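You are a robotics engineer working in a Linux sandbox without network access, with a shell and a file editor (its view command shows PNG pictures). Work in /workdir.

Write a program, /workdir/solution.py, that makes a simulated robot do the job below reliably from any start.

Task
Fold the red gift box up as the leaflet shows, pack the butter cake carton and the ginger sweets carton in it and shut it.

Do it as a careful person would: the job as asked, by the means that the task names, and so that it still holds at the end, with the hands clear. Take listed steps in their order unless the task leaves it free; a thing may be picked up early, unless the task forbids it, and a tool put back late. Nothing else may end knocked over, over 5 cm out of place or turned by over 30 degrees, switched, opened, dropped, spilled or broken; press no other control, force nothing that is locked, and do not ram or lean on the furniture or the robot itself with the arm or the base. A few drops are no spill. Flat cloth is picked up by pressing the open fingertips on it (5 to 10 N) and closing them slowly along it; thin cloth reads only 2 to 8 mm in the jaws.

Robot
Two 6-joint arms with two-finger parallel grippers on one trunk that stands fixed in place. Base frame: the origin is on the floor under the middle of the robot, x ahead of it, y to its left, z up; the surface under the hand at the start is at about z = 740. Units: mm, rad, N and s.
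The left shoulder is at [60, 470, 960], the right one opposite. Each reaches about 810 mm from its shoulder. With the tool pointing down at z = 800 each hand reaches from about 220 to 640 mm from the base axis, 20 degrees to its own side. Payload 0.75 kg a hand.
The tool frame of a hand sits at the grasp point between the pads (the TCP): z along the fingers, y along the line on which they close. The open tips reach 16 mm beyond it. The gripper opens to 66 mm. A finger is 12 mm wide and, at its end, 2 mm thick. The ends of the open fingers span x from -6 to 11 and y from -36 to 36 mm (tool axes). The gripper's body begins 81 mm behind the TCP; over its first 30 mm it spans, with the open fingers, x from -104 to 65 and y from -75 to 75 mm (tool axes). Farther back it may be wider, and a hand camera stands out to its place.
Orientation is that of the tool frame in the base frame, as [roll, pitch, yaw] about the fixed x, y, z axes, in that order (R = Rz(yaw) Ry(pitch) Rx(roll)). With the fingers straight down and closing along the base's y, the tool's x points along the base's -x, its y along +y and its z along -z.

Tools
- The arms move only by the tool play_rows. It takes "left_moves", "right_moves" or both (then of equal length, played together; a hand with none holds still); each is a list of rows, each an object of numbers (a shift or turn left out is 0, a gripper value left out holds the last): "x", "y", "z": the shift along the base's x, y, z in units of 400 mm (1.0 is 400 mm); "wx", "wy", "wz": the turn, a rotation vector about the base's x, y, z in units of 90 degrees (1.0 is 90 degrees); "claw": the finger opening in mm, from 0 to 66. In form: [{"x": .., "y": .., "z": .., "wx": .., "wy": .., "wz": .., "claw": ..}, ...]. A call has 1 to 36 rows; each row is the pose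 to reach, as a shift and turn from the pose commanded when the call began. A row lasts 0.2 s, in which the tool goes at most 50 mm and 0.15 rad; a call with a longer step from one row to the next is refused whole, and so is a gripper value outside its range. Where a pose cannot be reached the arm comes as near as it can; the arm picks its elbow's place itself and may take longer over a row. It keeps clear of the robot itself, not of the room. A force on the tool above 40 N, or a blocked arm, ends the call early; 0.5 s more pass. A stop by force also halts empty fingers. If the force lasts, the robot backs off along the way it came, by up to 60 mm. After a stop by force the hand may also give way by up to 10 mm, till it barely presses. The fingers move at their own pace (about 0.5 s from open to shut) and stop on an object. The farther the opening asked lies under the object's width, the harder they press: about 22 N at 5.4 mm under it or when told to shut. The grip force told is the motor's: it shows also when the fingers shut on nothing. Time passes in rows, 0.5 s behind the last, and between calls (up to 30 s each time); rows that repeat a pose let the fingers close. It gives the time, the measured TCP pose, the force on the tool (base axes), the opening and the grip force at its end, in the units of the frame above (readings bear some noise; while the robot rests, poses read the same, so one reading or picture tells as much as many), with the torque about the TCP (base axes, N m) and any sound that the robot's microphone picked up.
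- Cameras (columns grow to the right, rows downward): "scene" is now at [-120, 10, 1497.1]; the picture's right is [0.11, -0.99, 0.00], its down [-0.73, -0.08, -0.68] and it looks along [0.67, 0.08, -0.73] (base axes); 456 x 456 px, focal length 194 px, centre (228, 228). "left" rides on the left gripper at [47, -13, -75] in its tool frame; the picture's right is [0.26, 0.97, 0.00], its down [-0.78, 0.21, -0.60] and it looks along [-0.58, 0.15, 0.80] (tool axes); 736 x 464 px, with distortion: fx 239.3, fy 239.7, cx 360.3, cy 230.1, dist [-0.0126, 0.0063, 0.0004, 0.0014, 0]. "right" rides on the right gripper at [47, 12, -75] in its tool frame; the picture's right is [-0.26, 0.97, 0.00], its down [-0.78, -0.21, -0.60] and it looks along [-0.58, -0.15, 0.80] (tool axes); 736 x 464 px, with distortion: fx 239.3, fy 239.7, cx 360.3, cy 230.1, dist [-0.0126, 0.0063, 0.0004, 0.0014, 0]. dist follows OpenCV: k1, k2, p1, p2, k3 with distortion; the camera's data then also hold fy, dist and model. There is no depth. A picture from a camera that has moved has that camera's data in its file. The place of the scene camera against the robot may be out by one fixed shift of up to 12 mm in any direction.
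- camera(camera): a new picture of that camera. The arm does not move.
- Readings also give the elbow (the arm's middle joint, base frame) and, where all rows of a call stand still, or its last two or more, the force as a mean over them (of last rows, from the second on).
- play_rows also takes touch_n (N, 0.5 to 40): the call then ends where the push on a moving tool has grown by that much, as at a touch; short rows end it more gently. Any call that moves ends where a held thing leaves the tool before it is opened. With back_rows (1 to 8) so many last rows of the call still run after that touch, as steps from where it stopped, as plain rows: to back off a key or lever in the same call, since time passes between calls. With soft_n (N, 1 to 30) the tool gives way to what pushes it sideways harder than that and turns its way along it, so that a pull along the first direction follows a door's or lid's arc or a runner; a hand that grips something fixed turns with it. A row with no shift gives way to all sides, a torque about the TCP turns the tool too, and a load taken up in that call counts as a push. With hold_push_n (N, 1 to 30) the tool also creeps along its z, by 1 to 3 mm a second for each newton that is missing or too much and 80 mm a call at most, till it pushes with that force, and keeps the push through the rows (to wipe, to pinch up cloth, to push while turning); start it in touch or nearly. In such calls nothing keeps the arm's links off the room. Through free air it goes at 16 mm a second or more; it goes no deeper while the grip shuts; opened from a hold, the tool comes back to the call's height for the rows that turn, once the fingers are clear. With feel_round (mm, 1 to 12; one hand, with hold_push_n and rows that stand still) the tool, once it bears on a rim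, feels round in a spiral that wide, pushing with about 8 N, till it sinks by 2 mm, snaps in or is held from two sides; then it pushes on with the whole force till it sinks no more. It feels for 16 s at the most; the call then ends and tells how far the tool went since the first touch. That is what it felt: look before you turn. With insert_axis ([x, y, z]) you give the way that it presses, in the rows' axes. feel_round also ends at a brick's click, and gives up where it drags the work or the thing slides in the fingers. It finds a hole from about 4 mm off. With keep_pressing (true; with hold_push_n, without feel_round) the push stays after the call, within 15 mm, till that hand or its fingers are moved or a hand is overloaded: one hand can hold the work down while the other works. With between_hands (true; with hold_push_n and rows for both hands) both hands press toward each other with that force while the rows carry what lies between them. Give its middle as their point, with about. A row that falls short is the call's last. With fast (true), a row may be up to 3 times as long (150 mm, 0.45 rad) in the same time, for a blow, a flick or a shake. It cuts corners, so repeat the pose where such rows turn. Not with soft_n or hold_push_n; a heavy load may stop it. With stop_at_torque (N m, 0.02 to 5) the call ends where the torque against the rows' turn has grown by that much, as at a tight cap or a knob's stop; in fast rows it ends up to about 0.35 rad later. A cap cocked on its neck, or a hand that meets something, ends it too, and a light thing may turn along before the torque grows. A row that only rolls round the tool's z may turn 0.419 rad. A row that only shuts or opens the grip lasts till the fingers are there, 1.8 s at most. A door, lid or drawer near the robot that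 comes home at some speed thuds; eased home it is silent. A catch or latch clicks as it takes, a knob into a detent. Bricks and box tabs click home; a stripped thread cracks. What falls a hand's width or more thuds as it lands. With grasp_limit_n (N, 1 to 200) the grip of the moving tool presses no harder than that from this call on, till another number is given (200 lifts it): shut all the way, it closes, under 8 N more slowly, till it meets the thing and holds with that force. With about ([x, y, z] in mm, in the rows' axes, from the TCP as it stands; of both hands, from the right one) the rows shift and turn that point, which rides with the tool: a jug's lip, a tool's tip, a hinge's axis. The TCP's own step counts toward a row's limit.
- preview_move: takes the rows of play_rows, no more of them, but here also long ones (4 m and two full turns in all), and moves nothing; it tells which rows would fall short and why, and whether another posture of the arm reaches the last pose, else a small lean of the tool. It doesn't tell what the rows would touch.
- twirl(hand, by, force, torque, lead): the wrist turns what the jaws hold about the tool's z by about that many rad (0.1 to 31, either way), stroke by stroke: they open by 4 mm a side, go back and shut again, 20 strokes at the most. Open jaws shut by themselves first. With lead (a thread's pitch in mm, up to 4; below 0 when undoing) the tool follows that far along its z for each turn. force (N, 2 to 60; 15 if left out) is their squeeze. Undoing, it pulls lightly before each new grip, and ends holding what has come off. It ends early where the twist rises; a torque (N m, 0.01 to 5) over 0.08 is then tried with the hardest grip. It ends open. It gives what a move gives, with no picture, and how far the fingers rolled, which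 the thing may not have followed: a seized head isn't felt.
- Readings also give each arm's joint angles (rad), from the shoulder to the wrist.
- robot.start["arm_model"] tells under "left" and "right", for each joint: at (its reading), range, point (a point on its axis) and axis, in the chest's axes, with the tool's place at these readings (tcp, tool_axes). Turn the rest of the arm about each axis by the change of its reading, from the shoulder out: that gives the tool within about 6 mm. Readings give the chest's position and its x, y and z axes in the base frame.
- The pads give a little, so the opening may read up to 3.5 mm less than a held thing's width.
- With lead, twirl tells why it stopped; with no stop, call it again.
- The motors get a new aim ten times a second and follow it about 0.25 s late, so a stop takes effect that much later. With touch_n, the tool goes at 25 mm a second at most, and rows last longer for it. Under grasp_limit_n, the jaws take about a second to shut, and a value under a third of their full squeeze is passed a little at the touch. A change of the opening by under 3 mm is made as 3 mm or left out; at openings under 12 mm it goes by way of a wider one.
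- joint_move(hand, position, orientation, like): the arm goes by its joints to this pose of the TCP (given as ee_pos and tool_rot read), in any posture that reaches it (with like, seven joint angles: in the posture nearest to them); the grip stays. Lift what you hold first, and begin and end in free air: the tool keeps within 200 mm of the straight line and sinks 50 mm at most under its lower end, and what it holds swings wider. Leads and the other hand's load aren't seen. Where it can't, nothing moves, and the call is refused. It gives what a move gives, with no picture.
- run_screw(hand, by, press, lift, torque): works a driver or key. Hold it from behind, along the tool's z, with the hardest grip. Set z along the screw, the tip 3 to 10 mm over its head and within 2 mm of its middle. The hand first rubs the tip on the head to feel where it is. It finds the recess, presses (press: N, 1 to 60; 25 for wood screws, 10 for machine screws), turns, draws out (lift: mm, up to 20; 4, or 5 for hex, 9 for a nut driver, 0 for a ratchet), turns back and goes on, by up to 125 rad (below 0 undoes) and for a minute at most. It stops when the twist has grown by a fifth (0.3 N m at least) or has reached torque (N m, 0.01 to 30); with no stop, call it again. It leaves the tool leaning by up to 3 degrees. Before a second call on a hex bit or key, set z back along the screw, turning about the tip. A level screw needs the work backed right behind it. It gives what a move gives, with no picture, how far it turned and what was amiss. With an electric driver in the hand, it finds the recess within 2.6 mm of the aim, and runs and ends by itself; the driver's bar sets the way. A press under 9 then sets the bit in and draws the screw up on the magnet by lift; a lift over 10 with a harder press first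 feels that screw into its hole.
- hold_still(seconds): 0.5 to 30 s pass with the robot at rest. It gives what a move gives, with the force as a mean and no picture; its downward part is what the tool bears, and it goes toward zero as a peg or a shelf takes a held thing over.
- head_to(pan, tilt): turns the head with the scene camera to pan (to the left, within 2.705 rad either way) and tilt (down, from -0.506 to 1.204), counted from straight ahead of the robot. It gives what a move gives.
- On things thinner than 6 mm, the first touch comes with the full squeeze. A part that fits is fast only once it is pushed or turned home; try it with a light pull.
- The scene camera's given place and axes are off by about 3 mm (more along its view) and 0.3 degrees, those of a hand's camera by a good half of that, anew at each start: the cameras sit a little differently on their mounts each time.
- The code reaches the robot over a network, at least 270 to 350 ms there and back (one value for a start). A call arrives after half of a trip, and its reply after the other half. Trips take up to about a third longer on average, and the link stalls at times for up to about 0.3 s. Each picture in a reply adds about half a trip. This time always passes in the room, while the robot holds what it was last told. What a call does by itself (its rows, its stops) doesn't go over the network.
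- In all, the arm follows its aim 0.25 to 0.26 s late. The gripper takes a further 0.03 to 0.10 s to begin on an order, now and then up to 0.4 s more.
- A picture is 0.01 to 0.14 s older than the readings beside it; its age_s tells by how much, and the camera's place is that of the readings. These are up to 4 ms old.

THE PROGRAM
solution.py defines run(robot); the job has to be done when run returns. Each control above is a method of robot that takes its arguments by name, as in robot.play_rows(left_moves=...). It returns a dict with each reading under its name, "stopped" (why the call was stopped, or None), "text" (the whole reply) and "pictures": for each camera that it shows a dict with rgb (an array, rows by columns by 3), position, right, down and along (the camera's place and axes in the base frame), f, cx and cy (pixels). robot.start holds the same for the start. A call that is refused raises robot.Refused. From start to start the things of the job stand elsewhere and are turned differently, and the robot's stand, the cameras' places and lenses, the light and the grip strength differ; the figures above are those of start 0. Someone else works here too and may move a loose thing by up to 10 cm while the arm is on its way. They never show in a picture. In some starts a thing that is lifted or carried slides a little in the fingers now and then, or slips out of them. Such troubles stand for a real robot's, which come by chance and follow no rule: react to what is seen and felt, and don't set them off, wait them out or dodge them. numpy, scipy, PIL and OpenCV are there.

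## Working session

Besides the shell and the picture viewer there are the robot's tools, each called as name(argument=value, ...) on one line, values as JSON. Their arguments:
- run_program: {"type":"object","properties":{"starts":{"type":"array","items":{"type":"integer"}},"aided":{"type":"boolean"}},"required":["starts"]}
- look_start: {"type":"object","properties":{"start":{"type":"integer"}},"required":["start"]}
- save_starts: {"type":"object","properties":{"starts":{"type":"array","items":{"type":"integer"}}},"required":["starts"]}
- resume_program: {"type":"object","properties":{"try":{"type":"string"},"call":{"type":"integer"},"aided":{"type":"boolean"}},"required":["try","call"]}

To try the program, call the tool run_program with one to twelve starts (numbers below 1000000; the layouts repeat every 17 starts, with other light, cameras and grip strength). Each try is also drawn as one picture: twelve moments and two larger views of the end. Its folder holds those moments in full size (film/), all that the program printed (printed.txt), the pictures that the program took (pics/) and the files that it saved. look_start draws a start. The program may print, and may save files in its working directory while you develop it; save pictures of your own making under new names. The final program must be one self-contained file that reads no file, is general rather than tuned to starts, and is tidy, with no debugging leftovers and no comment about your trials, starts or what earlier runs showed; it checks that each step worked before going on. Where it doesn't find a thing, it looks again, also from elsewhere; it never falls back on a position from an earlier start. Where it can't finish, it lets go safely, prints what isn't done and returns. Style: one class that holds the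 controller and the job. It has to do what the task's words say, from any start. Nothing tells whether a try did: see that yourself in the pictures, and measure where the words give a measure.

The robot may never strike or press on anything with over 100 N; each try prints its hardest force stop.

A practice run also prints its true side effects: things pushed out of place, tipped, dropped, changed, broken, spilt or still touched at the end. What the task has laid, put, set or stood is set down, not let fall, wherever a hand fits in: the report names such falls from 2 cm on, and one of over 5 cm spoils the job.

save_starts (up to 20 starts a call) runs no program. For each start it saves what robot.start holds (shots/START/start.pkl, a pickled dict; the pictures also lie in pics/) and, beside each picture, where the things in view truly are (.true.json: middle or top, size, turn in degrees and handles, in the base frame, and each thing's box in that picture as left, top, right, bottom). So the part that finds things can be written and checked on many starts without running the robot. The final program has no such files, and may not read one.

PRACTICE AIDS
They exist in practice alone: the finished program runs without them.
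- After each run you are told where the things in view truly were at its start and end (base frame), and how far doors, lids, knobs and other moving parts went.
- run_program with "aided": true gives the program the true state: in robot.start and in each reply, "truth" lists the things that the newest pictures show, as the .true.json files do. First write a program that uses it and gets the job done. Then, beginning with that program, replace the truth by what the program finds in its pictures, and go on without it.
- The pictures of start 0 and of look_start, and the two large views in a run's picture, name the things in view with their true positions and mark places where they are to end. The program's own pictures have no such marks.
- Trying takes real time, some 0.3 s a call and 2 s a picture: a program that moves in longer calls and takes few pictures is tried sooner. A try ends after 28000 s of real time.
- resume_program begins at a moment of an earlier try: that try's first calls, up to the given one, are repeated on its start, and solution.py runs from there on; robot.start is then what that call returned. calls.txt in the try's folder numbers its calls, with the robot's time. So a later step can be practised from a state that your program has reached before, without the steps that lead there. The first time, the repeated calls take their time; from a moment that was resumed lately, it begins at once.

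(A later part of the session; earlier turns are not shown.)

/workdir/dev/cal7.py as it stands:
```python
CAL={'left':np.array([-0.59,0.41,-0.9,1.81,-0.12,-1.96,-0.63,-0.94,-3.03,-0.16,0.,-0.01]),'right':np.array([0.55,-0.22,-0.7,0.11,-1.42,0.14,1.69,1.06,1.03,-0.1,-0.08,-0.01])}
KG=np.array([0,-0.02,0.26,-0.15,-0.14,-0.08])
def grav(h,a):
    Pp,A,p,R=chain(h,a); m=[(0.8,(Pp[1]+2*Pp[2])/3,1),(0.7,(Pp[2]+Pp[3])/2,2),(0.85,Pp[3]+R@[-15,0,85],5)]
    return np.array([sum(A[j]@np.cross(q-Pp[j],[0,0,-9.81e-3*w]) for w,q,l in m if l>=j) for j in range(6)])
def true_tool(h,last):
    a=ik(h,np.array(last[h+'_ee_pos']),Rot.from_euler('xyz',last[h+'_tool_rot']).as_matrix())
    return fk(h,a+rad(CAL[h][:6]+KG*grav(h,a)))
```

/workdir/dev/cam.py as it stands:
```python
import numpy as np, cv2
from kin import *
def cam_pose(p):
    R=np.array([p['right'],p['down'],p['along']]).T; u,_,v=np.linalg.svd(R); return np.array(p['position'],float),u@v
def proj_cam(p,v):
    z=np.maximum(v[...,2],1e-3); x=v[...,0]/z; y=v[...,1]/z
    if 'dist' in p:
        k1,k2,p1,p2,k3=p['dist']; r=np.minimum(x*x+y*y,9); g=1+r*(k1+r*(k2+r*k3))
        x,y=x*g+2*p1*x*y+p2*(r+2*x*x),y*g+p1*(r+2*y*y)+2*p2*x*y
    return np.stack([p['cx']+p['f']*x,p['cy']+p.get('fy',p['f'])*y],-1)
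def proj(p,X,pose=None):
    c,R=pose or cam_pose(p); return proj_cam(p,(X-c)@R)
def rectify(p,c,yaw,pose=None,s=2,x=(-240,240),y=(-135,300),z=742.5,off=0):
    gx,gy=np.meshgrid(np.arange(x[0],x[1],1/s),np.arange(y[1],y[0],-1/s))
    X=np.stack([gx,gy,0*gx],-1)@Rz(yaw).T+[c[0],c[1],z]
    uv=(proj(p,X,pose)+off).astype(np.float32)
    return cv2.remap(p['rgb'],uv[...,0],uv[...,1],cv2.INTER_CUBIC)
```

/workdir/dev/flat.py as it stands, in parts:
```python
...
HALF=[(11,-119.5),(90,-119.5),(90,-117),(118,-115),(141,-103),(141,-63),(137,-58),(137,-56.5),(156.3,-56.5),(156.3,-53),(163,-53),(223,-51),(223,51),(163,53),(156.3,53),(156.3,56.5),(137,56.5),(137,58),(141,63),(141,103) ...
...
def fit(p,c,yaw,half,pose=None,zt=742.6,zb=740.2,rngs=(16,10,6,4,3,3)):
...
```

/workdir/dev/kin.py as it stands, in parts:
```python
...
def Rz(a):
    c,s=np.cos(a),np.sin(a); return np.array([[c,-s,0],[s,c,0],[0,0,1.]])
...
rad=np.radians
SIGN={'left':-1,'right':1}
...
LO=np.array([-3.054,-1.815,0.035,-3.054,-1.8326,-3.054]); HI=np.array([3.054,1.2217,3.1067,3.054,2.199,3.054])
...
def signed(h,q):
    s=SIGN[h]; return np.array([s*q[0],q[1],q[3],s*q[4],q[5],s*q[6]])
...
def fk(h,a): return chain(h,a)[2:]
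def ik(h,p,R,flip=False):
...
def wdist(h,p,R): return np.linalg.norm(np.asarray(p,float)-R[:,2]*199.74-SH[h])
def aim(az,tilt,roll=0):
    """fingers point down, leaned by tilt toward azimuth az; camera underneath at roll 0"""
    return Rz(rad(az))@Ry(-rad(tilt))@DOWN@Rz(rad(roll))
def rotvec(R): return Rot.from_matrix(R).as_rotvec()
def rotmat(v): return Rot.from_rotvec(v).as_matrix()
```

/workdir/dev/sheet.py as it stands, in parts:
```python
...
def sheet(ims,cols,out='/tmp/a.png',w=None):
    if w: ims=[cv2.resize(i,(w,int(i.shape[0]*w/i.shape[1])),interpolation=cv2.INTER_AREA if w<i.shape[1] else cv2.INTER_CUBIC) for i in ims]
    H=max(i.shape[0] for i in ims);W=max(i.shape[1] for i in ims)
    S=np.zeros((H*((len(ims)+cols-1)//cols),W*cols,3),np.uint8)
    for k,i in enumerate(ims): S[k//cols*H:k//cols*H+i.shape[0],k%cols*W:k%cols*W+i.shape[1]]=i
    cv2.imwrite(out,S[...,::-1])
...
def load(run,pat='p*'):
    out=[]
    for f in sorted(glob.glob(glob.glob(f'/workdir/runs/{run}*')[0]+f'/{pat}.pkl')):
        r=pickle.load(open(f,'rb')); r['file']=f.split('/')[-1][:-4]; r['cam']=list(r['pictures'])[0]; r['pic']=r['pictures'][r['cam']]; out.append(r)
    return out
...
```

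```bash
cd /workdir; python3 -c "
import pickle,numpy as np
np.set_printoptions(suppress=True,linewidth=200,precision=1,sign=' ',floatmode='fixed')
for r in pickle.load(open('runs/006_start7/out.pkl','rb')): print('%4.1f'%r[0],*[np.array(x) for x in r[1:]])
"
```

```text
-4.0 [ 0.2 -0.5 -0.3 -0.9  1.4  0.5] [-0.3  1.8 -1.0  1.3  1.8 -1.1] [-2.1  1.0  5.6] [-0.7  0.7  2.7]
 0.0 [ 0.5 -0.6 -0.4 -1.7  0.7  1.4] [-0.8 -0.5 -0.8  1.2  1.1 -1.5] [ 0.3 -1.9  7.4] [ 0.2 -1.3  2.6]
 0.5 [ 0.5 -0.4 -0.4 -1.4  1.0  1.1] [-0.7 -0.6 -0.5  1.4  1.0 -1.5] [-0.3 -0.5  5.6] [-3.4  1.6  1.5]
 1.0 [ 0.4 -0.7 -0.3 -1.5  0.6  1.3] [-0.6 -0.7 -0.7  1.0  1.1 -1.2] [ 0.0 -1.4  6.9] [ 1.6 -2.2  2.9]
 1.5 [ 0.5 -0.6 -0.4 -1.5  0.8  1.0] [-0.7 -0.9 -0.5  1.4  1.0 -1.6] [ 0.0 -1.6  7.1] [ 0.6 -1.7  3.1]
 2.0 [ 0.5 -0.6 -0.6 -1.6  1.1  1.2] [-0.6 -0.9 -0.7  1.2  1.2 -1.0] [ 0.2 -1.7  7.3] [ 0.7 -1.6  2.9]
 3.0 [ 0.6 -0.8 -0.3 -1.7  0.8  1.4] [-0.7 -0.8 -0.6  1.0  1.0 -1.4] [ 0.3 -1.3  7.3] [ 0.8 -1.9  2.4]
 4.0 [ 0.4 -0.7 -0.5 -1.5  1.0  1.0] [-0.8 -1.0 -0.4  1.0  0.8 -1.4] [-0.1 -2.6  7.4] [-0.8  0.1  3.1]
 4.0 [ 0.4 -0.6 -0.3 -1.4  1.1  1.0] [-0.7 -1.0 -0.3  1.0  0.8 -1.3] [-0.9 -1.3  6.6] [ 1.3 -2.3  2.7]
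 3.5 [ 0.7 -0.1  0.2 -1.4  1.4  1.6] [-0.4 -0.5  0.2  1.3  1.5 -1.0] [-3.4  4.0  1.0] [-1.3  1.3  0.8]
 3.0 [ 0.7  0.4  0.6 -1.2  1.3  1.3] [-0.5  0.0  0.5  1.6  1.4 -1.1] [-5.4  6.7 -4.5] [-3.5  3.8 -1.6]
 2.5 [ 0.7  0.9  0.4 -1.3  1.5  1.4] [-0.4  0.5  0.4  1.4  1.4 -1.2] [-5.6  6.8 -7.4] [-1.8  2.0 -2.4]
 2.0 [ 0.6  1.4  0.4 -1.3  1.4  1.6] [-0.3  1.0  0.4  1.4  1.4 -1.0] [ -6.5   6.9 -11.4] [-0.2  1.9 -4.1]
 1.5 [ 0.7  1.5  0.5 -1.4  1.3  1.6] [-0.5  1.4  0.4  1.7  1.2 -1.2] [ -6.5   7.9 -14.1] [ 0.3  0.0 -5.6]
 1.0 [ 0.7  1.6 -0.0 -1.5  1.4  1.6] [-0.5  1.6 -0.0  1.6  1.7 -1.0] [ -4.6   6.0 -12.8] [ 3.6 -3.9 -4.7]
 0.0 [ 0.6  1.4  0.4 -1.2  1.2  1.5] [-0.4  1.4 -0.0  1.6  2.0 -1.1] [ -4.8   6.9 -14.0] [ 3.0 -2.4 -4.8]
-2.0 [ 0.7  1.7  0.5 -1.4  1.1  1.7] [-0.4  1.7 -0.0  1.7  1.8 -1.3] [ -4.1   6.7 -16.7] [ 0.1  0.2 -5.1]
-4.0 [ 0.8  1.8  0.4 -1.5  1.3  1.8] [-0.4  2.0 -0.5  2.1  2.2 -1.7] [ -2.7   6.2 -18.5] [ 0.8  0.1 -4.8]
-4.0 [ 0.8  1.8  0.4 -1.6  1.3  1.8] [-0.4  2.0 -0.6  2.1  2.2 -1.7] [ -2.8   6.0 -18.1] [ 0.0  0.2 -5.8]
-3.5 [ 0.3  1.3 -0.1 -1.5  0.8  1.3] [-0.9  1.4 -1.1  1.9  1.5 -2.2] [ -2.6   0.5 -10.0] [ 3.4 -4.2 -3.5]
-3.0 [ 0.6  0.8 -0.3 -1.9  0.7  1.4] [-0.9  0.9 -1.2  2.0  1.5 -2.4] [-0.4 -0.2 -4.2] [ 6.4 -6.9 -0.3]
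-2.5 [ 0.4  0.3 -0.6 -1.7  1.0  1.4] [-0.7  0.4 -1.0  1.7  1.1 -1.8] [-0.7 -1.2  1.6] [ 3.4 -4.1  1.0]
-2.0 [ 0.3 -0.2 -0.2 -1.5  0.5  1.0] [-0.7 -0.1 -1.3  1.5  1.4 -1.7] [-1.3 -1.0  3.3] [ 1.6 -2.0  2.4]
-1.0 [ 0.4 -0.7 -0.4 -1.8  0.8  1.2] [-0.8 -0.7 -0.8  1.7  1.0 -1.7] [-0.4 -2.0  7.6] [ 0.4 -1.7  3.0]
 0.0 [ 0.3 -0.9 -0.3 -1.6  0.8  1.0] [-0.8 -0.6 -0.7  1.6  0.9 -1.9] [-0.8 -1.7  8.4] [ 0.6 -0.7  3.0]
-4.0 [ 1.0  1.4 -0.5  5.5  1.7 -4.5] [-0.4  1.0 -1.1 -8.9  1.7  7.8] [ 0.1  1.7 -9.3] [ 7.5 -7.1 -5.1]
 0.0 [ 0.5 -0.9 -0.3  4.3  0.9 -4.0] [-0.9 -1.2 -0.7 -5.6  1.0  4.9] [ 0.3 -0.2  7.3] [ 0.7 -2.1  3.8]
 0.5 [ 0.6 -1.0 -0.3  4.5  0.9 -4.3] [-0.8 -1.1 -0.5 -5.3  1.1  4.8] [ 0.0 -0.3  7.7] [-0.5 -1.7  1.9]
 1.0 [ 0.5 -1.1 -0.2  4.0  1.0 -3.9] [-0.9 -1.1 -0.7 -5.2  1.1  5.0] [-0.1 -0.3  7.3] [ 0.1 -1.4  3.3]
 1.5 [ 0.5 -1.2 -0.4  4.1  0.9 -3.9] [-1.1 -1.2 -0.7 -5.3  1.3  4.5] [ 0.6 -1.1  8.4] [ 0.6 -1.6  2.7]
 2.0 [ 0.5 -1.1 -0.3  3.8  0.9 -3.6] [-0.9 -1.1 -0.5 -4.1  0.9  3.6] [ 0.1 -0.9  8.3] [ 0.1 -1.8  3.6]
 3.0 [ 0.5 -1.1 -0.3  3.4  1.1 -3.5] [-0.9 -1.2 -0.6 -4.7  1.0  4.0] [ 0.7 -1.1  8.4] [ 0.4 -2.8  3.4]
 4.0 [ 0.6 -1.3 -0.2  3.5  1.1 -3.3] [-0.8 -1.1 -0.5 -3.8  0.7  3.5] [ 0.5 -0.4  8.2] [ 0.4 -2.3  4.3]
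 4.0 [ 0.6 -1.3 -0.2  3.9  1.1 -3.5] [-0.8 -1.1 -0.5 -3.7  0.8  3.5] [ 0.2 -0.1  8.0] [-0.2 -1.1  2.1]
 3.5 [ 0.8 -0.8  0.3  4.0  1.6 -3.6] [-0.4 -0.6  0.0 -4.6  1.3  4.4] [-2.9  3.4  2.8] [-1.3  2.5  1.1]
 3.0 [ 0.8 -0.3  0.5  4.5  1.3 -4.0] [-0.3 -0.1  0.5 -3.6  1.1  3.5] [-5.0  5.5 -2.2] [-3.0  3.0 -1.1]
 2.5 [ 0.7  0.2  0.6  4.0  1.4 -3.5] [-0.5  0.5  0.3 -4.5  1.3  4.3] [-6.4  6.1 -5.9] [ 0.1  3.0 -3.8]
 2.0 [ 0.9  0.7  0.6  4.0  1.6 -3.4] [-0.4  0.7  0.4 -4.2  1.2  3.8] [-6.6  6.3 -8.8] [-0.4  1.4 -5.7]
 1.5 [ 0.6  0.8  0.6  3.7  1.1 -3.4] [-0.6  0.8  0.4 -4.2  1.7  3.8] [ -6.7   6.0 -10.0] [ 0.3 -0.3 -4.8]
 1.0 [ 0.8  0.9  0.4  4.5  1.5 -4.0] [-0.5  0.9  0.3 -5.1  1.4  5.0] [-5.7  5.6 -9.2] [ 2.8 -0.3 -5.2]
 0.0 [ 0.7  1.0  0.5  4.7  1.3 -4.1] [-0.6  0.9  0.3 -5.3  1.6  4.9] [ -6.0   6.0 -11.0] [ 1.3  1.2 -6.3]
-2.0 [ 0.7  0.8  0.6  3.9  1.6 -3.3] [-0.6  0.8  0.0 -7.0  1.8  6.8] [ -5.4   5.3 -11.4] [ 3.1 -0.6 -4.7]
-4.0 [ 0.8  1.2  0.5  4.5  1.7 -4.3] [-0.7  1.1 -0.1 -8.3  1.8  7.9] [ -3.8   5.2 -13.6] [ 1.5  0.7 -4.4]
-4.0 [ 0.8  1.2  0.5  4.4  1.7 -4.2] [-0.7  1.0 -0.1 -8.6  1.7  8.2] [ -3.8   5.1 -13.6] [ 2.8 -0.3 -5.4]
-3.5 [ 0.5  0.7 -0.0  4.2  1.2 -4.1] [-0.8  0.5 -0.6 -5.7  1.3  5.1] [-2.5  2.0 -6.6] [ 2.7 -3.6 -2.9]
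-3.0 [ 0.4  0.2 -0.2  3.7  0.9 -3.5] [-0.9 -0.0 -1.0 -7.6  1.3  7.1] [-1.0  0.4 -1.0] [ 3.8 -5.8 -0.9]
-2.5 [ 0.6 -0.3 -0.2  4.0  1.4 -3.7] [-0.9 -0.5 -0.8 -6.2  1.3  5.5] [-0.7  0.6  2.7] [ 1.5 -2.9  1.4]
-2.0 [ 0.8 -0.8 -0.3  4.1  1.4 -3.9] [-0.9 -0.9 -0.8 -6.5  1.2  6.1] [ 0.5  0.3  7.2] [ 1.0 -1.8  3.9]
-1.0 [ 0.4 -1.1 -0.2  4.0  0.8 -3.8] [-0.8 -1.1 -0.8 -6.1  1.0  5.5] [ 0.1 -0.1  7.9] [ 1.0 -2.6  3.7]
 0.0 [ 0.5 -1.0 -0.2  4.2  1.0 -3.9] [-1.1 -1.0 -0.9 -6.2  1.4  5.5] [-0.5  0.1  7.4] [-1.0 -0.7  2.3]
```

```bash
cd /workdir
cat > dev/lib1.py <<'E'
import pickle, json, time, base64
np.set_printoptions(suppress=True,linewidth=200,precision=1)
HANDS=('left','right'); BAND=rad([.15,1.15,.4,.2,.3,.2]); TIP=np.array([2.5,0,15.])
SHORT={'front wall':'F','back wall':'B','lid':'L','tuck flap':'T','left front ear':'lfe','right front ear':'rfe','left back ear':'lbe','right back ear':'rbe','left outer wall':'lo','left wall top':'lt','left inner wall':'li','right outer wall':'ro','right wall top':'rt','right inner wall':'ri','left lid wing':'lw','right lid wing':'rw'}
STATE=None
def log(*a):
    with open('log.txt','a') as f: print(*a,file=f)
class Dev:
    def __init__(s, robot):
        s.robot=robot; s.last=robot.start; s.calls=0; s.n=0; s.ang={}; s.things={}
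        if STATE: s.__dict__.update(pickle.loads(base64.b64decode(STATE)))
        else:
            s.cmd={h:s.read(h) for h in HANDS}; s.des={h:(*s.true(h),66.) for h in HANDS}
            s.slack={h:np.zeros(6) for h in HANDS}; s.bias={h:np.zeros(6) for h in HANDS}
            s.q={h:s.joints(h)+s.err(h,s.joints(h)) for h in HANDS}
            s.note(robot.start); s.frame()
    def note(s,r):
        for t in r.get('truth',[]):
            n=t['name'].replace('red gift box ','')
            if n in SHORT: s.ang[SHORT[n]]=t['now']
            s.things[n]=t
        s.seen=[SHORT[t['name'][13:]] for t in r.get('truth',[]) if 'now' in t]
    def frame(s):
        b=s.things['red gift box']; s.c=np.array([*b['centre'][:2],740.]); s.B=Rz(rad(b['yaw']))
    def call(s,name,**kw):
        r=getattr(s.robot,name)(**kw); s.calls+=1; s.note(r)
        if 'left_ee_pos' in r: s.last={k:v for k,v in r.items() if k!='pictures'}
        return r
    def save(s): pickle.dump({k:v for k,v in s.__dict__.items() if k!='robot'},open(f's{s.calls:03d}.st','wb'))
    def read(s,h): return np.array(s.last[h+'_ee_pos'],float),Rot.from_euler('xyz',s.last[h+'_tool_rot']).as_matrix()
    def near(s,h,p,R,q):
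        c=[ik(h,p,R,f) for f in (0,1)]
        assert c[0] is not None and wdist(h,p,R)<602,('reach',h,p,wdist(h,p,R))
        for a in c: a[3:]+=np.round((q-a)[3:]/(2*np.pi))*2*np.pi
        return min(c,key=lambda a:abs(a-q).sum())
    def joints(s,h): return s.near(h,*s.read(h),signed(h,s.last[h+'_joint angles']))
    def err(s,h,a): return rad(CAL[h][:6]+KG*grav(h,a))
    def true(s,h):
        a=s.joints(h); return fk(h,a+s.err(h,a))
    def P(s,p,az,tilt,roll=0,claw=0,f=0):
        """pose from box frame point for finger f (0 middle, +-1 finger at +-y)"""
        R=s.B@aim(az,tilt,roll); o=TIP+[0,f*claw/2,0]
        return (s.c+s.B@np.array(p,float)-R@o,R,claw,o)
    def tip(s,h,o=TIP):
        p,R=s.true(h); return s.B.T@(p+R@o-s.c)
    def go(s,left=None,right=None,v=20,learn=0,tag='',quiet=False,**kw):
        W={h:([g] if isinstance(g,tuple) else list(g)) for h,g in(('left',left),('right',right)) if g is not None}
        m=max(map(len,W.values())); W={h:[s.des[h]]+w+[w[-1]]*(m-len(w)) for h,w in W.items()}
        path={h:[] for h in W}
        for k in range(m):
            n=1
            for h,w in W.items():
                a,b=w[k],w[k+1]; ang=np.linalg.norm(rotvec(b[1]@a[1].T))
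                n=max(n,int(np.ceil(np.linalg.norm(b[0]-a[0])/v-1e-6)),int(np.ceil(ang/min(.09,v/100))))
            for h,w in W.items():
                a,b=w[k],w[k+1]; o=b[3] if len(b)>3 else TIP; r=rotvec(b[1]@a[1].T)
                for f in np.arange(1,n+1)/n:
                    R=rotmat(r*f)@a[1]; path[h].append(((a[0]+a[1]@o)*(1-f)+(b[0]+b[1]@o)*f-R@o,R,a[2]*(1-f)+b[2]*f))
        cm={h:[] for h in W}
        for h in W:
            for p,R,c in path[h]:
                q=s.near(h,p,R,s.q[h])
                assert (q>LO).all() and (q<HI).all(),('limit',h,np.degrees(q))
                if abs(q-s.q[h]).max()>.4: log('fast joint',h,np.degrees(q))
                s.slack[h]=np.clip(s.slack[h]+(q-s.q[h])/rad(.2),-1,1); s.q[h]=q
                pc,Rc=fk(h,q-s.err(h,q)+BAND*s.slack[h])
                cm[h].append((pc-s.bias[h][:3],Rc@rotmat(-s.bias[h][3:]),c))
            s.des[h]=W[h][-1]
        N=len(cm[h])
        for i in range(0,N,36):
            args={}
            for h in W:
                p0,R0=s.cmd[h]
                args[h+'_moves']=[dict(zip(('x','y','z','wx','wy','wz','claw'),map(float,np.r_[(p-p0)/400,rotvec(R@R0.T)/(np.pi/2),min(66,c)]))) for p,R,c in cm[h][i:i+36]]
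                s.cmd[h]=cm[h][i:i+36][-1][:2]
            r=s.call('play_rows',**args,**kw)
            extra=[l for l in r['text'].split('\n') if not l.startswith(('left_','right_','time','chest','head','left joints','right joints'))]
            if r['stopped'] or extra: log('!!',r['stopped'],extra)
        out=[]
        for h in W:
            p,R=s.true(h); d=s.des[h]; o=d[3] if len(d)>3 else TIP
            e=np.r_[p-d[0],rotvec(d[1].T@R)]
            if learn: s.bias[h]+=learn*e
            out+=[h[0].upper(),s.tip(h,o),'e',s.B.T@(p+R@o-d[0]-d[1]@o),'F',(s.B.T@s.last[h+'_contact_force']).round().astype(int)]
        if not quiet: log(s.calls,tag,*out,s.state())
        s.save(); return r
    def state(s):
        b=s.things['red gift box']
        return '| %s %d t%d '%((s.B.T@(b['centre']-s.c)).round().astype(int),b['yaw'],b['tilt'])+' '.join(f'{k}={s.ang[k]:.0f}' for k in SHORT.values() if k in s.seen and abs(s.ang[k])>.5)
    def settle(s,n=2,**kw):
        s.go(**kw,learn=.8,quiet=True)
        for i in range(n): s.go(**{h:s.des[h] for h in HANDS if h in kw},learn=.6,quiet=i<n-1)
    def wait(s,t): s.call('hold_still',seconds=t); log(s.calls,'wait',t,s.state()); s.save()
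    def pic(s,cam,tag=''):
        r=s.call('camera',camera=cam); r['last']=s.last; r['cmd']=s.cmd
        pickle.dump(r,open(f'p{s.calls:03d}_{cam}{tag}.pkl','wb')); s.save()
        return r
E
cat > dev/mk.sh <<'E'
#!/bin/bash
# mk.sh exp.py [run call]
cd /workdir; cat dev/kin.py dev/cal7.py dev/lib1.py > solution.py
if [ -n "$2" ]; then echo "STATE='$(base64 -w0 $(ls -d runs/$2*)/s$(printf %03d $3).st)'" >> solution.py; fi
cat dev/$1 >> solution.py; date
E
chmod +x dev/mk.sh
cat > dev/fake.py <<'E'
import sys,pickle,os,numpy as np
sys.path.insert(0,'/workdir'); os.makedirs('/tmp/fake',exist_ok=True); os.chdir('/tmp/fake'); open('log.txt','w')
import solution as S
class R:
    Refused=ValueError
    def __init__(s):
        import json
        s.start=pickle.load(open('/workdir/shots/7/start.pkl','rb')); s.start['truth']=json.load(open('/workdir/shots/7/pics/000_scene.true.json'))['things']
        s.r=dict(s.start); s.r['text']='time'
        if S.STATE: s.r.update(pickle.loads(S.base64.b64decode(S.STATE))['last'])
    def play_rows(s,**kw):
        s.r=dict(s.r)
        for h in('left','right'):
            if h+'_moves' not in kw: continue
            p0=np.array(s.r[h+'_ee_pos']);R0=S.Rot.from_euler('xyz',s.r[h+'_tool_rot']).as_matrix(); pp,RR=p0,R0; q=S.signed(h,s.r[h+'_joint angles']); lo=99
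            for r in kw[h+'_moves']:
                p=p0+400*np.array([r['x'],r['y'],r['z']]);Rr=S.rotmat(np.pi/2*np.array([r['wx'],r['wy'],r['wz']]))@R0
                assert np.linalg.norm(p-pp)<50 and np.linalg.norm(S.rotvec(Rr@RR.T))<.15,(np.linalg.norm(p-pp),np.linalg.norm(S.rotvec(Rr@RR.T)))
                pp,RR=p,Rr; q=S.Dev.near(None,h,p,Rr,q); lo=min(lo,abs(q[4]))
            if lo<.2: print('near singular',h,p.round(),np.degrees(q).round())
            g=S.SIGN[h]; s.r[h+'_ee_pos']=p;s.r[h+'_tool_rot']=S.Rot.from_matrix(Rr).as_euler('xyz'); s.r[h+'_joint angles']=[g*q[0],q[1],0,q[2],g*q[3],q[4],g*q[5]]
        return s.r
    def __getattr__(s,n): return lambda **k:dict(s.r)
S.run(R()); print('ok')
E
cat > dev/e5.py <<'E'
def run(robot):
    d=Dev(robot); P=d.P
    d.settle(left=P([-160,185,50],0,50,-90,66,1),right=P([40,170,40],150,30))
    log(d.des['left'][1][2])
    d.pic('left')
    d.go(right=P([40,170,-12],150,30),v=8)
    d.settle(left=P([-148,185,10],0,50,-90,66,1),v=8)
    for z in (4,0,-4): d.go(left=P([-148,185,z],0,50,-90,66,1),v=3)
    for x in (-140,-135,-130,-125,-120): d.go(left=P([x,185,-4],0,50,-90,66,1),v=3)
    d.pic('left');d.pic('right')
    for a in (15,30,0,45,0,60,10,75,20):
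        d.go(left=P([-82-38*np.cos(rad(a)),185,38*np.sin(rad(a))+1],0,50,-90,66,1),v=5,tag=a)
    d.pic('left');d.pic('right')
    d.go(left=P([-150,185,30],0,50,-90,66,1))
    d.go(left=P([-150,185,25],0,50,0,0))
    d.go(left=P([-120,185,15],0,50,0,0))
    for a in (90,105,120,135):
        arc=[P([-82-35*np.cos(rad(b)),185,35*np.sin(rad(b))+1],0,50) for b in np.linspace(30,a,7)]
        d.go(left=arc,v=6,tag=a); d.go(left=arc[::-1],v=10,tag='back')
    d.wait(20)
    d.pic('left');d.pic('right')
E
dev/mk.sh e5.py; python3 dev/fake.py; head -3 /tmp/fake/log.txt
```

```text
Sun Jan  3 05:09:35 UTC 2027
ok
3  L [-160.1  184.9   49.3] e [-0.1 -0.1 -0.7] F [0 0 0] R [ 40.1 170.   39.3] e [ 0.1  0.  -0.7] F [0 0 0] | [0 0 1] -92 t0 
[-0.  -0.8 -0.6]
5  R [ 40.7 169.5 -12.4] e [ 0.7 -0.5 -0.4] F [0 0 0] | [0 0 1] -92 t0 
```

run_program(starts=[7], aided=true)

```text
start 7: the program ran to its end; ended at 94 s after 43 calls; force stops 0; side effects: month box lid is still touched; picture: runs/007_start7/film.png
truly, at the start (base frame, mm): red gift box middle [339.0, 1.0, 741.0], turned -92.0 degrees; butter cake carton middle [371.0, 411.0, 750.0], turned -48.0 degrees; red gift box inside top [343.0, 1.0, 743.0], turned -92.0 degrees; ginger sweets carton middle [403.0, -257.0, 749.0], turned -180.0 degrees; red gift box right outer wall middle [334.0, -124.0, 741.0], turned to -0.0 degrees (shut 90.0, open 0.0); red gift box right wall top middle [333.0, -158.0, 741.0], turned to 0.0 degrees (shut 90.0, open 0.0); red gift box right back ear middle [421.0, -117.0, 741.0], turned to 0.0 degrees (shut 90.0, open 0.0); red gift box right front ear middle [248.0, -110.0, 741.0], turned to -0.0 degrees (shut 90.0, open 0.0); red gift box right inner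 wall middle [331.0, -193.0, 741.0], turned to 0.0 degrees (shut 90.0, open 0.0); red gift box back wall middle [427.0, -2.0, 741.0], turned to -0.0 degrees (shut 90.0, open 0.0); red gift box front wall middle [251.0, 5.0, 741.0], turned to 0.0 degrees (shut 90.0, open 0.0); red gift box left outer wall middle [344.0, 126.0, 741.0], turned to -0.0 degrees (shut 90.0, open 0.0); red gift box left wall top middle [345.0, 161.0, 741.0], turned to 0.0 degrees (shut 90.0, open 0.0); red gift box left inner wall middle [346.0, 195.0, 741.0], turned to 0.0 degrees (shut 90.0, open 0.0); red gift box left front ear middle [257.0, 120.0, 741.0], turned to -0.0 degrees (shut 90.0, open 0.0); red gift box right lid wing middle [510.0, -111.0, 741.0], turned to 0.0 degrees (shut 90.0, open 0.0)
truly, at the end (base frame, mm): red gift box middle [354.0, 13.0, 742.0], turned -97.0 degrees; butter cake carton middle [371.0, 411.0, 750.0], turned -48.0 degrees; red gift box inside top [358.0, 13.0, 743.0], turned -97.0 degrees; ginger sweets carton middle [403.0, -257.0, 749.0], turned -180.0 degrees; red gift box left lid wing middle [538.0, 82.0, 763.0], turned to 68.1 degrees (shut 90.0, open 0.0); red gift box lid middle [527.0, -8.0, 741.0], turned to 0.0 degrees (shut 90.0, open 0.0); red gift box right lid wing middle [515.0, -112.0, 742.0], turned to 0.1 degrees (shut 90.0, open 0.0); red gift box left back ear middle [454.0, 117.0, 742.0], turned to 0.0 degrees (shut 90.0, open 0.0); red gift box back wall middle [441.0, 3.0, 741.0], turned to -0.0 degrees (shut 90.0, open 0.0); red gift box tuck flap middle [609.0, -18.0, 742.0], turned to 0.0 degrees (shut 90.0, open 0.0); red gift box right back ear middle [426.0, -111.0, 742.0], turned to 0.0 degrees (shut 90.0, open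 0.0); red gift box left outer wall middle [369.0, 138.0, 742.0], turned to 0.0 degrees (shut 90.0, open 0.0); red gift box left wall top middle [373.0, 172.0, 742.0], turned to -0.0 degrees (shut 90.0, open 0.0); red gift box left inner wall middle [378.0, 206.0, 742.0], turned to -0.0 degrees (shut 90.0, open 0.0); red gift box right outer wall middle [339.0, -111.0, 742.0], turned to 0.0 degrees (shut 90.0, open 0.0); red gift box right wall top middle [334.0, -145.0, 742.0], turned to 0.0 degrees (shut 90.0, open 0.0)
truly, parts that move: red gift box right outer wall turns from 90 (shut) to 0 (open) degrees: -0 at the start, -0 to -0 on the way, 0 at the end; red gift box right wall top turns from 90 (shut) to 0 (open) degrees: 0 at the start, 0 to 0 on the way, 0 at the end; red gift box right back ear turns from 90 (shut) to 0 (open) degrees: 0 at the start, 0 to 0 on the way, 0 at the end; red gift box right front ear turns from 90 (shut) to 0 (open) degrees: -0 at the start, -0 to -0 on the way, -0 at the end; red gift box right inner wall turns from 90 (shut) to 0 (open) degrees: 0 at the start, 0 to 0 on the way, -0 at the end; red gift box back wall turns from 90 (shut) to 0 (open) degrees: -0 at the start, -0 to -0 on the way, -0 at the end; red gift box front wall turns from 90 (shut) to 0 (open) degrees: 0 at the start, 0 to 0 on the way, 0 at the end; red gift box left outer wall turns from 90 (shut) to 0 (open) degrees: -0 at the start, -0 to -0 on the way, 0 at the end
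```

```bash
cd /workdir; R=$(ls -d runs/* | tail -1); cat $R/log.txt; python3 dev/sheet.py ${R:5:3} 'p*' 3 600
```

```text
3  L [-160.6  185.    48.7] e [-0.6  0.  -1.3] F [ -4 -14   3] R [ 42.3 170.3  34.2] e [ 2.3  0.3 -5.8] F [ 5 -5  1] | [0 0 1] -92 t0 
[-0.  -0.8 -0.6]
5  R [ 35.3 175.5  10.1] e [-4.7  5.5 22.1] F [ 11 -11  15] | [-4  4  2] -92 t0 
8  L [-147.4  184.9    8.9] e [ 0.6 -0.1 -1.1] F [ -5 -11   4] | [-4  4  2] -92 t0 
9  L [-147.5  184.6    5.5] e [ 0.5 -0.4  1.5] F [ -4 -10   5] | [-4  4  2] -92 t0 
10  L [-147.6  184.8    1.4] e [ 0.4 -0.2  1.4] F [ -4 -14   4] | [-4  4  2] -92 t0 
11  L [-147.9  185.3    0.9] e [0.1 0.3 4.9] F [ -8 -16  10] | [-4  4  2] -92 t0 
12  L [-144.7  187.8    0.9] e [-4.7  2.8  4.9] F [ -9 -13   9] | [-4  4  2] -92 t0 
13  L [-141.5  188.6    1.1] e [-6.5  3.6  5.1] F [-10 -13  10] | [-4  4  2] -92 t0 
14  L [-140.2  191.1    1.1] e [-10.2   6.1   5.1] F [-13 -14  10] | [-5  5  2] -92 t0 
15  L [-139.   195.1    1.2] e [-14.   10.1   5.2] F [-14 -14  11] | [-7  7  2] -93 t0 
16  L [-138.2  196.9    0.9] e [-18.2  11.9   4.9] F [-17 -15  11] | [-8  7  2] -94 t0 
19 15 L [-138.1  194.7    4.2] e [-19.4   9.7  -6.6] F [-6 17 -7] | [-8  7  2] -94 t0 lw=3
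20 30 L [-137.   194.9   12.2] e [-22.1   9.9  -7.8] F [-11   5  -6] | [-8  8  2] -94 t0 lw=11
21 0 L [-137.7  195.8    2.3] e [-17.7  10.8   1.3] F [-11  -1   7] | [-8  8  2] -94 t0 
22 45 L [-131.2  197.8   26.1] e [-22.3  12.8  -1.8] F [-14  -3  -2] | [-9  9  2] -95 t0 lw=27
23 0 L [-137.   197.6    2.9] e [-17.   12.6   1.9] F [-8  6  5] | [-9  9  2] -95 t0 lw=1
24 60 L [-114.7  199.3   44.5] e [-13.7  14.3  10.6] F [-8  0  3] | [-10  11   2] -95 t0 lw=52
25 10 L [-135.2  198.6   11.7] e [-15.8  13.6   4.1] F [-6  9  5] | [-8 10  2] -95 t0 lw=10
26 75 L [-100.9  200.4   51.3] e [-9.  15.4 13.6] F [-6  3  2] | [-11  12   2] -96 t0 lw=68
27 20 L [-132.2  198.9   19.7] e [-14.5  13.9   5.7] F [-6  8  6] | [-9 11  2] -95 t0 lw=19
30  L [-150.1  185.3   28. ] e [-0.1  0.3 -2. ] F [ 6 14 -7] | [-6 10  2] -94 t0 lw=24
31  L [-150.8  184.1   25.4] e [-0.8 -0.9  0.4] F [ 0 -2  4] | [-6 10  2] -94 t0 lw=24
32  L [-133.8  191.7   18.5] e [-13.8   6.7   3.5] F [-14 -14  10] | [-9 12  2] -95 t0 lw=24
33 90 L [-84.1 192.3  49.6] e [-2.1  7.3 13.6] F [ -6 -10   6] | [-13  15   2] -97 t0 lw=91
34 back L [-113.5  184.    19.7] e [-1.2 -1.   1.2] F [2 2 3] | [-13  15   2] -97 t0 lw=45
35 105 L [-77.6 185.5  34.4] e [-4.6  0.5 -0.4] F [ -8 -13   5] | [-13  15   2] -97 t0 lw=102
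36 back L [-112.9  183.1   19.9] e [-0.5 -1.9  1.4] F [1 0 3] | [-13  15   2] -97 t0 lw=51
37 120 L [-69.2 186.1  31.1] e [-4.7  1.1 -0.2] F [ -9 -13   5] | [-13  15   2] -97 t0 lw=116
38 back L [-112.5  182.6   19.6] e [-0.2 -2.4  1.1] F [1 3 3] | [-13  15   2] -97 t0 lw=59
39 135 L [-60.5 184.8  25.7] e [-3.2 -0.2 -0.1] F [-10 -14   7] | [-13  15   2] -97 t0 lw=132
40 back L [-113.1  181.7   18.7] e [-0.7 -3.3  0.2] F [2 5 4] | [-13  15   2] -97 t0 lw=68
41 wait 20 | [-13  15   2] -97 t0 lw=68
```

View /tmp/a.png

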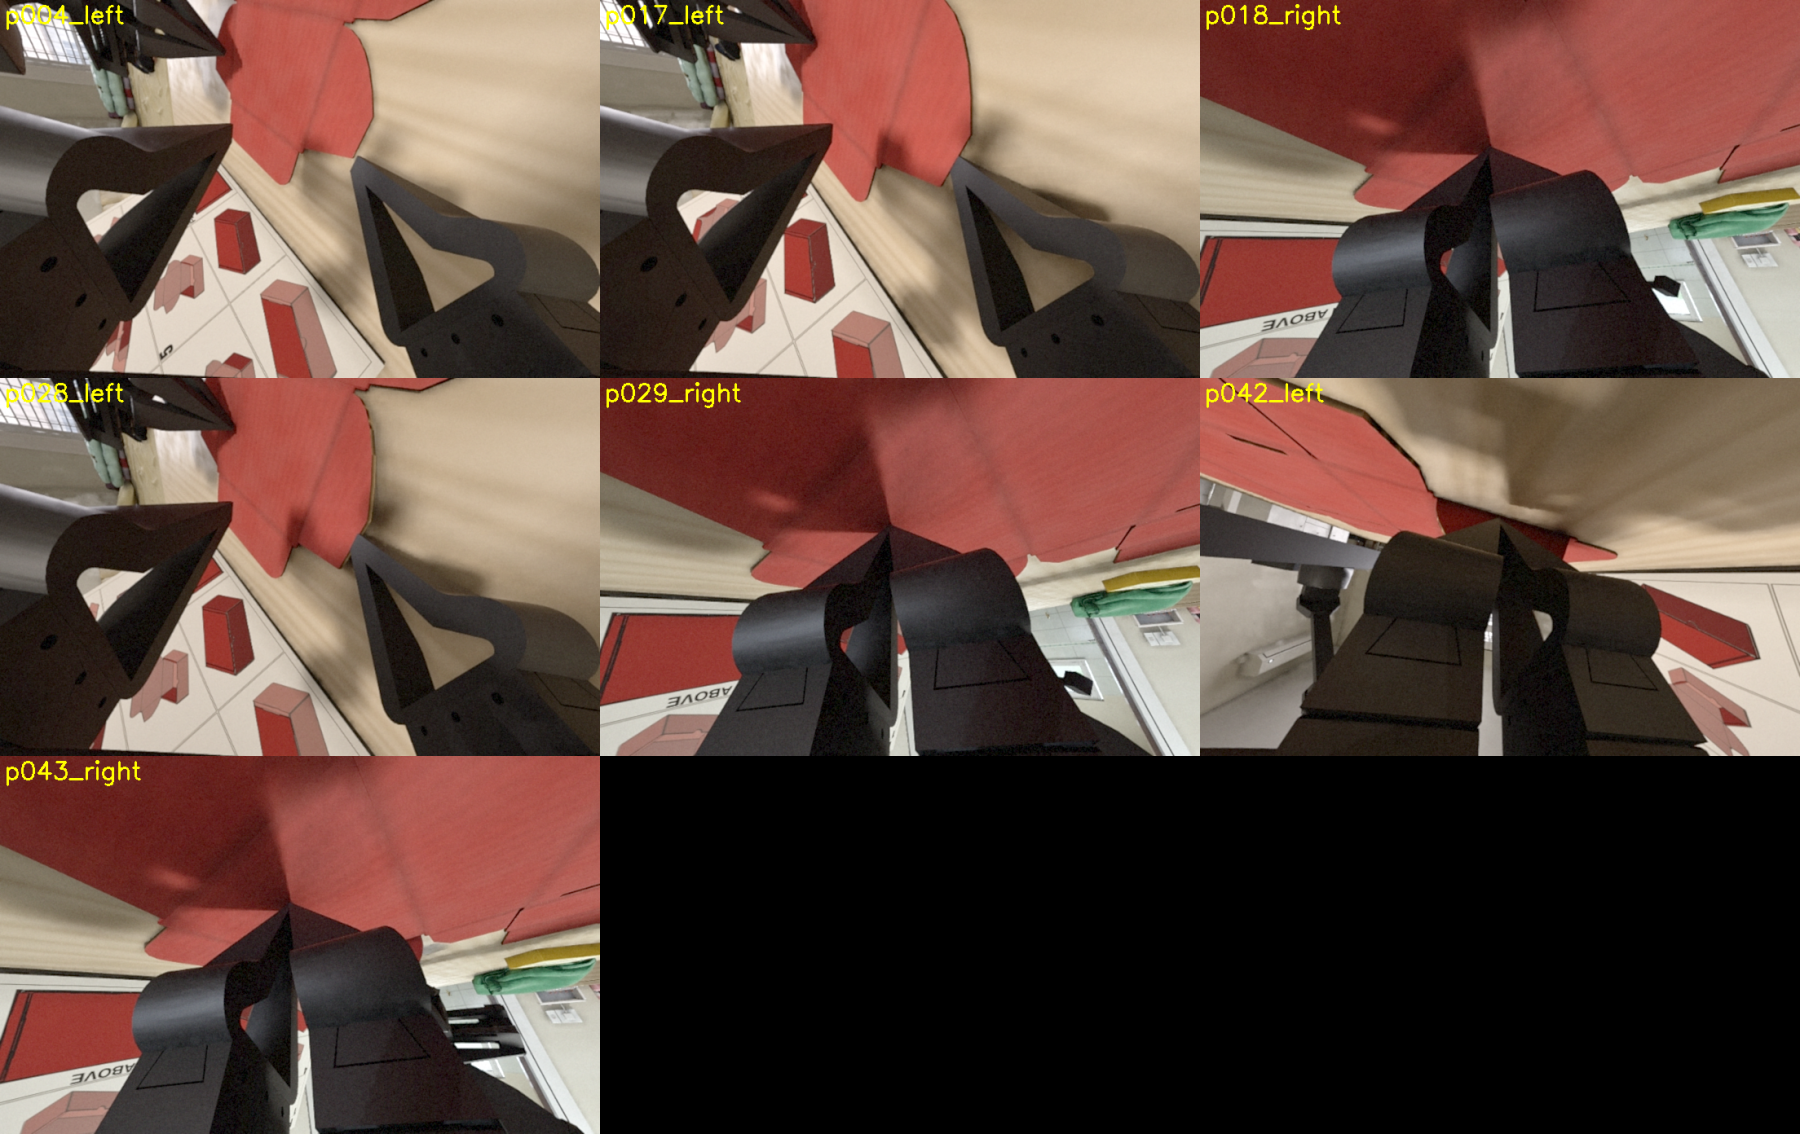

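```bash
cd /workdir/dev; cat > /tmp/t.py <<'E'
import sys; sys.path.insert(0,'/workdir/dev')
from flat import *
np.set_printoptions(suppress=True,linewidth=200,precision=1)
exec(open('cal7.py').read())
for r in load('007')[:5]:
    h=r['cam'];l=r['last'];b=r['truth'][0];p=r['pic']
    print(r['file'],b['name'],np.degrees(signed(h,l[h+'_joint angles'])),l[h+'_ee_pos'],l[h+'_torque'])
    if b['name']!='red gift box': b=pickle.load(open(f"../runs/007_start7/s{r['file'][1:4]}.st",'rb'))['things']['red gift box']
    t,T=true_tool(h,l);c0,R0=cam_pose(p);Tt=Rot.from_euler('xyz',l[h+'_tool_rot']).as_matrix();q=CAL[h]
    pose=(t+T@(Tt.T@(c0-l[h+'_ee_pos'])+q[6:9]),T@rotmat(rad(q[9:]))@Tt.T@R0)
    f,i=fit(p,b['centre'],rad(b['yaw']),HALF,pose); D=f[1]@pose[1].T; tip=t+T@[2.5,0,15]
    print(' read tip',l[h+'_ee_pos']+Tt@[2.5,0,15],'cal',tip,'pnp',f[0]+D@(tip-pose[0]),np.degrees(rotvec(D)),i['good'].sum(),i['px'].std())
E
python3 /tmp/t.py
```

```text
p004_left red gift box [-19.2  46.8  77.3 -62.9  56.7  20.9] [536.5, 146.9, 829.4] [-0.01, -0.18, 0.24]
 read tip [533.8 135.3 820. ] cal [528.7 133.9 814. ] pnp [527.5 133.2 814. ] [-0.1 -0.5 -0. ] 114 0.7263002171550809
p017_left red gift box [-21.5  54.7  71.5 -65.1  52.2  21.5] [547.9, 124.1, 781.3] [0.34, 0.3, -0.29]
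 read tip [545.6 112.5 771.8] cal [540.2 110.8 766. ] pnp [538.4 110.3 768.5] [ 0.3  0.2 -0.2] 78 1.0575565014349857
p018_right red gift box [ 39.9  51.1  73.7  19.6  27.2 -33. ] [511.4, -52.9, 758.3] [-0.16, 0.23, -0.04]
 read tip [514.4 -48.3 744.1] cal [515.2 -41.7 749.8] pnp [512.1 -42.8 747. ] [ 0.1 -0.4 -0.1] 73 0.4615784359527001
p028_left red gift box [-22.   52.9  71.3 -64.4  52.7  20.3] [548.9, 118.2, 800.4] [0.36, -0.13, -0.32]
 read tip [546.7 106.5 790.9] cal [541.4 104.9 784.9] pnp [538.8 102.9 779.8] [-1.2 -2.5  0.1] 74 1.2425654493515446
p029_right red gift box [ 39.6  51.2  73.7  19.5  27.2 -33. ] [513.7, -55.1, 758.4] [-0.24, 0.15, 0.07]
 read tip [516.7 -50.5 744.2] cal [517.5 -43.9 749.9] pnp [515.7 -45.1 747. ] [ 0.1 -0.3 -0. ] 76 0.5311970097805838
```

```bash
cd /workdir; cat > dev/e6.py <<'E'
def run(robot):
    d=Dev(robot); P=d.P; d.frame()
    def arc(a0,a1): return [P([-82-38*np.cos(rad(b)),185,38*np.sin(rad(b))+4],0,np.interp(b,[90,180],[50,25])) for b in np.linspace(a0,a1,7)]
    for a,w in ((135,0),(135,0),(135,20),(150,0),(165,0),(180,0),(195,0)):
        d.go(left=arc(50,a),v=8,tag=a)
        if w: d.wait(w)
        d.go(left=arc(a,50),v=12,tag='back')
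    d.wait(10)
    d.pic('scene')
E
dev/mk.sh e6.py 007 41; python3 dev/fake.py
cat > dev/show.sh <<'E'
#!/bin/bash
cd /workdir; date; R=$(ls -d runs/* | tail -1); echo $R; cat $R/log.txt; tail -5 $R/printed.txt 2>/dev/null; python3 dev/sheet.py ${R:5:3} 'p*' ${1:-3} ${2:-600} 2>/dev/null
E
chmod +x dev/show.sh
```

```text
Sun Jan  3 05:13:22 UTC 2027Traceback (most recent call last):
  File "/workdir/dev/fake.py", line 24, in <module>
    S.run(R()); print('ok')
    ~~~~~^^^^^
  File "/workdir/solution.py", line 156, in run
    d.go(left=arc(50,a),v=8,tag=a)
    ~~~~^^^^^^^^^^^^^^^^^^^^^^^^^^
  File "/workdir/solution.py", line 116, in go
    assert (q>LO).all() and (q<HI).all(),('limit',h,np.degrees(q))
           ^^^^^^^^^^^^^^^^^^^^^^^^^^^^^
AssertionError: ('limit', 'left', array([-33.9,  70.9,  30.5, -28.1,  67.1,  71.6]))
```

resume_program(try="007_start7", call=41, aided=true)

```text
start 7: the program crashed; ended at 138 s after 9 calls; force stops 0; side effects: month box lid is still touched; picture: runs/008_start7/film.png
truly, at the start (base frame, mm): red gift box middle [339.0, 1.0, 741.0], turned -92.0 degrees; butter cake carton middle [371.0, 411.0, 750.0], turned -48.0 degrees; red gift box inside top [343.0, 1.0, 743.0], turned -92.0 degrees; ginger sweets carton middle [403.0, -257.0, 749.0], turned -180.0 degrees; red gift box right outer wall middle [334.0, -124.0, 741.0], turned to -0.0 degrees (shut 90.0, open 0.0); red gift box right wall top middle [333.0, -158.0, 741.0], turned to 0.0 degrees (shut 90.0, open 0.0); red gift box right back ear middle [421.0, -117.0, 741.0], turned to 0.0 degrees (shut 90.0, open 0.0); red gift box right front ear middle [248.0, -110.0, 741.0], turned to -0.0 degrees (shut 90.0, open 0.0); red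 gift box right inner wall middle [331.0, -193.0, 741.0], turned to 0.0 degrees (shut 90.0, open 0.0); red gift box back wall middle [427.0, -2.0, 741.0], turned to -0.0 degrees (shut 90.0, open 0.0); red gift box front wall middle [251.0, 5.0, 741.0], turned to 0.0 degrees (shut 90.0, open 0.0); red gift box left outer wall middle [344.0, 126.0, 741.0], turned to -0.0 degrees (shut 90.0, open 0.0); red gift box left wall top middle [345.0, 161.0, 741.0], turned to 0.0 degrees (shut 90.0, open 0.0); red gift box left inner wall middle [346.0, 195.0, 741.0], turned to 0.0 degrees (shut 90.0, open 0.0); red gift box left front ear middle [257.0, 120.0, 741.0], turned to -0.0 degrees (shut 90.0, open 0.0); red gift box right lid wing middle [510.0, -111.0, 741.0], turned to 0.0 degrees (shut 90.0, open 0.0)
truly, at the end (base frame, mm): red gift box middle [354.0, 14.0, 742.0], turned -97.0 degrees; butter cake carton middle [371.0, 411.0, 750.0], turned -48.0 degrees; red gift box inside top [358.0, 13.0, 743.0], turned -97.0 degrees; ginger sweets carton middle [403.0, -257.0, 749.0], turned -180.0 degrees; red gift box left lid wing middle [538.0, 77.0, 765.0], turned to 82.9 degrees (shut 90.0, open 0.0); red gift box lid middle [527.0, -8.0, 741.0], turned to 0.0 degrees (shut 90.0, open 0.0); red gift box right lid wing middle [515.0, -112.0, 742.0], turned to 0.1 degrees (shut 90.0, open 0.0); red gift box back wall middle [441.0, 3.0, 741.0], turned to -0.0 degrees (shut 90.0, open 0.0); red gift box tuck flap middle [609.0, -18.0, 742.0], turned to 0.0 degrees (shut 90.0, open 0.0); red gift box left back ear middle [454.0, 117.0, 742.0], turned to 0.0 degrees (shut 90.0, open 0.0); red gift box right back ear middle [426.0, -111.0, 742.0], turned to 0.0 degrees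 (shut 90.0, open 0.0); red gift box right outer wall middle [339.0, -110.0, 742.0], turned to 0.0 degrees (shut 90.0, open 0.0); red gift box left outer wall middle [369.0, 138.0, 742.0], turned to 0.0 degrees (shut 90.0, open 0.0); red gift box left wall top middle [373.0, 172.0, 742.0], turned to -0.0 degrees (shut 90.0, open 0.0); red gift box left inner wall middle [377.0, 206.0, 742.0], turned to -0.0 degrees (shut 90.0, open 0.0); red gift box right wall top middle [334.0, -145.0, 742.0], turned to 0.0 degrees (shut 90.0, open 0.0)
truly, parts that move: red gift box right outer wall turns from 90 (shut) to 0 (open) degrees: -0 at the start, -0 to -0 on the way, 0 at the end; red gift box right wall top turns from 90 (shut) to 0 (open) degrees: 0 at the start, 0 to 0 on the way, 0 at the end; red gift box right back ear turns from 90 (shut) to 0 (open) degrees: 0 at the start, 0 to 0 on the way, 0 at the end; red gift box right front ear turns from 90 (shut) to 0 (open) degrees: -0 at the start, -0 to -0 on the way, -0 at the end; red gift box right inner wall turns from 90 (shut) to 0 (open) degrees: 0 at the start, 0 to 0 on the way, -0 at the end; red gift box back wall turns from 90 (shut) to 0 (open) degrees: -0 at the start, -0 to -0 on the way, -0 at the end; red gift box front wall turns from 90 (shut) to 0 (open) degrees: 0 at the start, 0 to 0 on the way, 0 at the end; red gift box left outer wall turns from 90 (shut) to 0 (open) degrees: -0 at the start, -0 to -0 on the way, 0 at the end
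Traceback (most recent call last):
  File "solution.py", line 156, in run
    d.go(left=arc(50,a),v=8,tag=a)
    ~~~~^^^^^^^^^^^^^^^^^^^^^^^^^^
  File "solution.py", line 116, in go
    assert (q>LO).all() and (q<HI).all(),('limit',h,np.degrees(q))
           ^^^^^^^^^^^^^^^^^^^^^^^^^^^^^
AssertionError: ('limit', 'left', array([-33.9,  70.9,  30.5, -28.1,  67.1,  71.6]))
```

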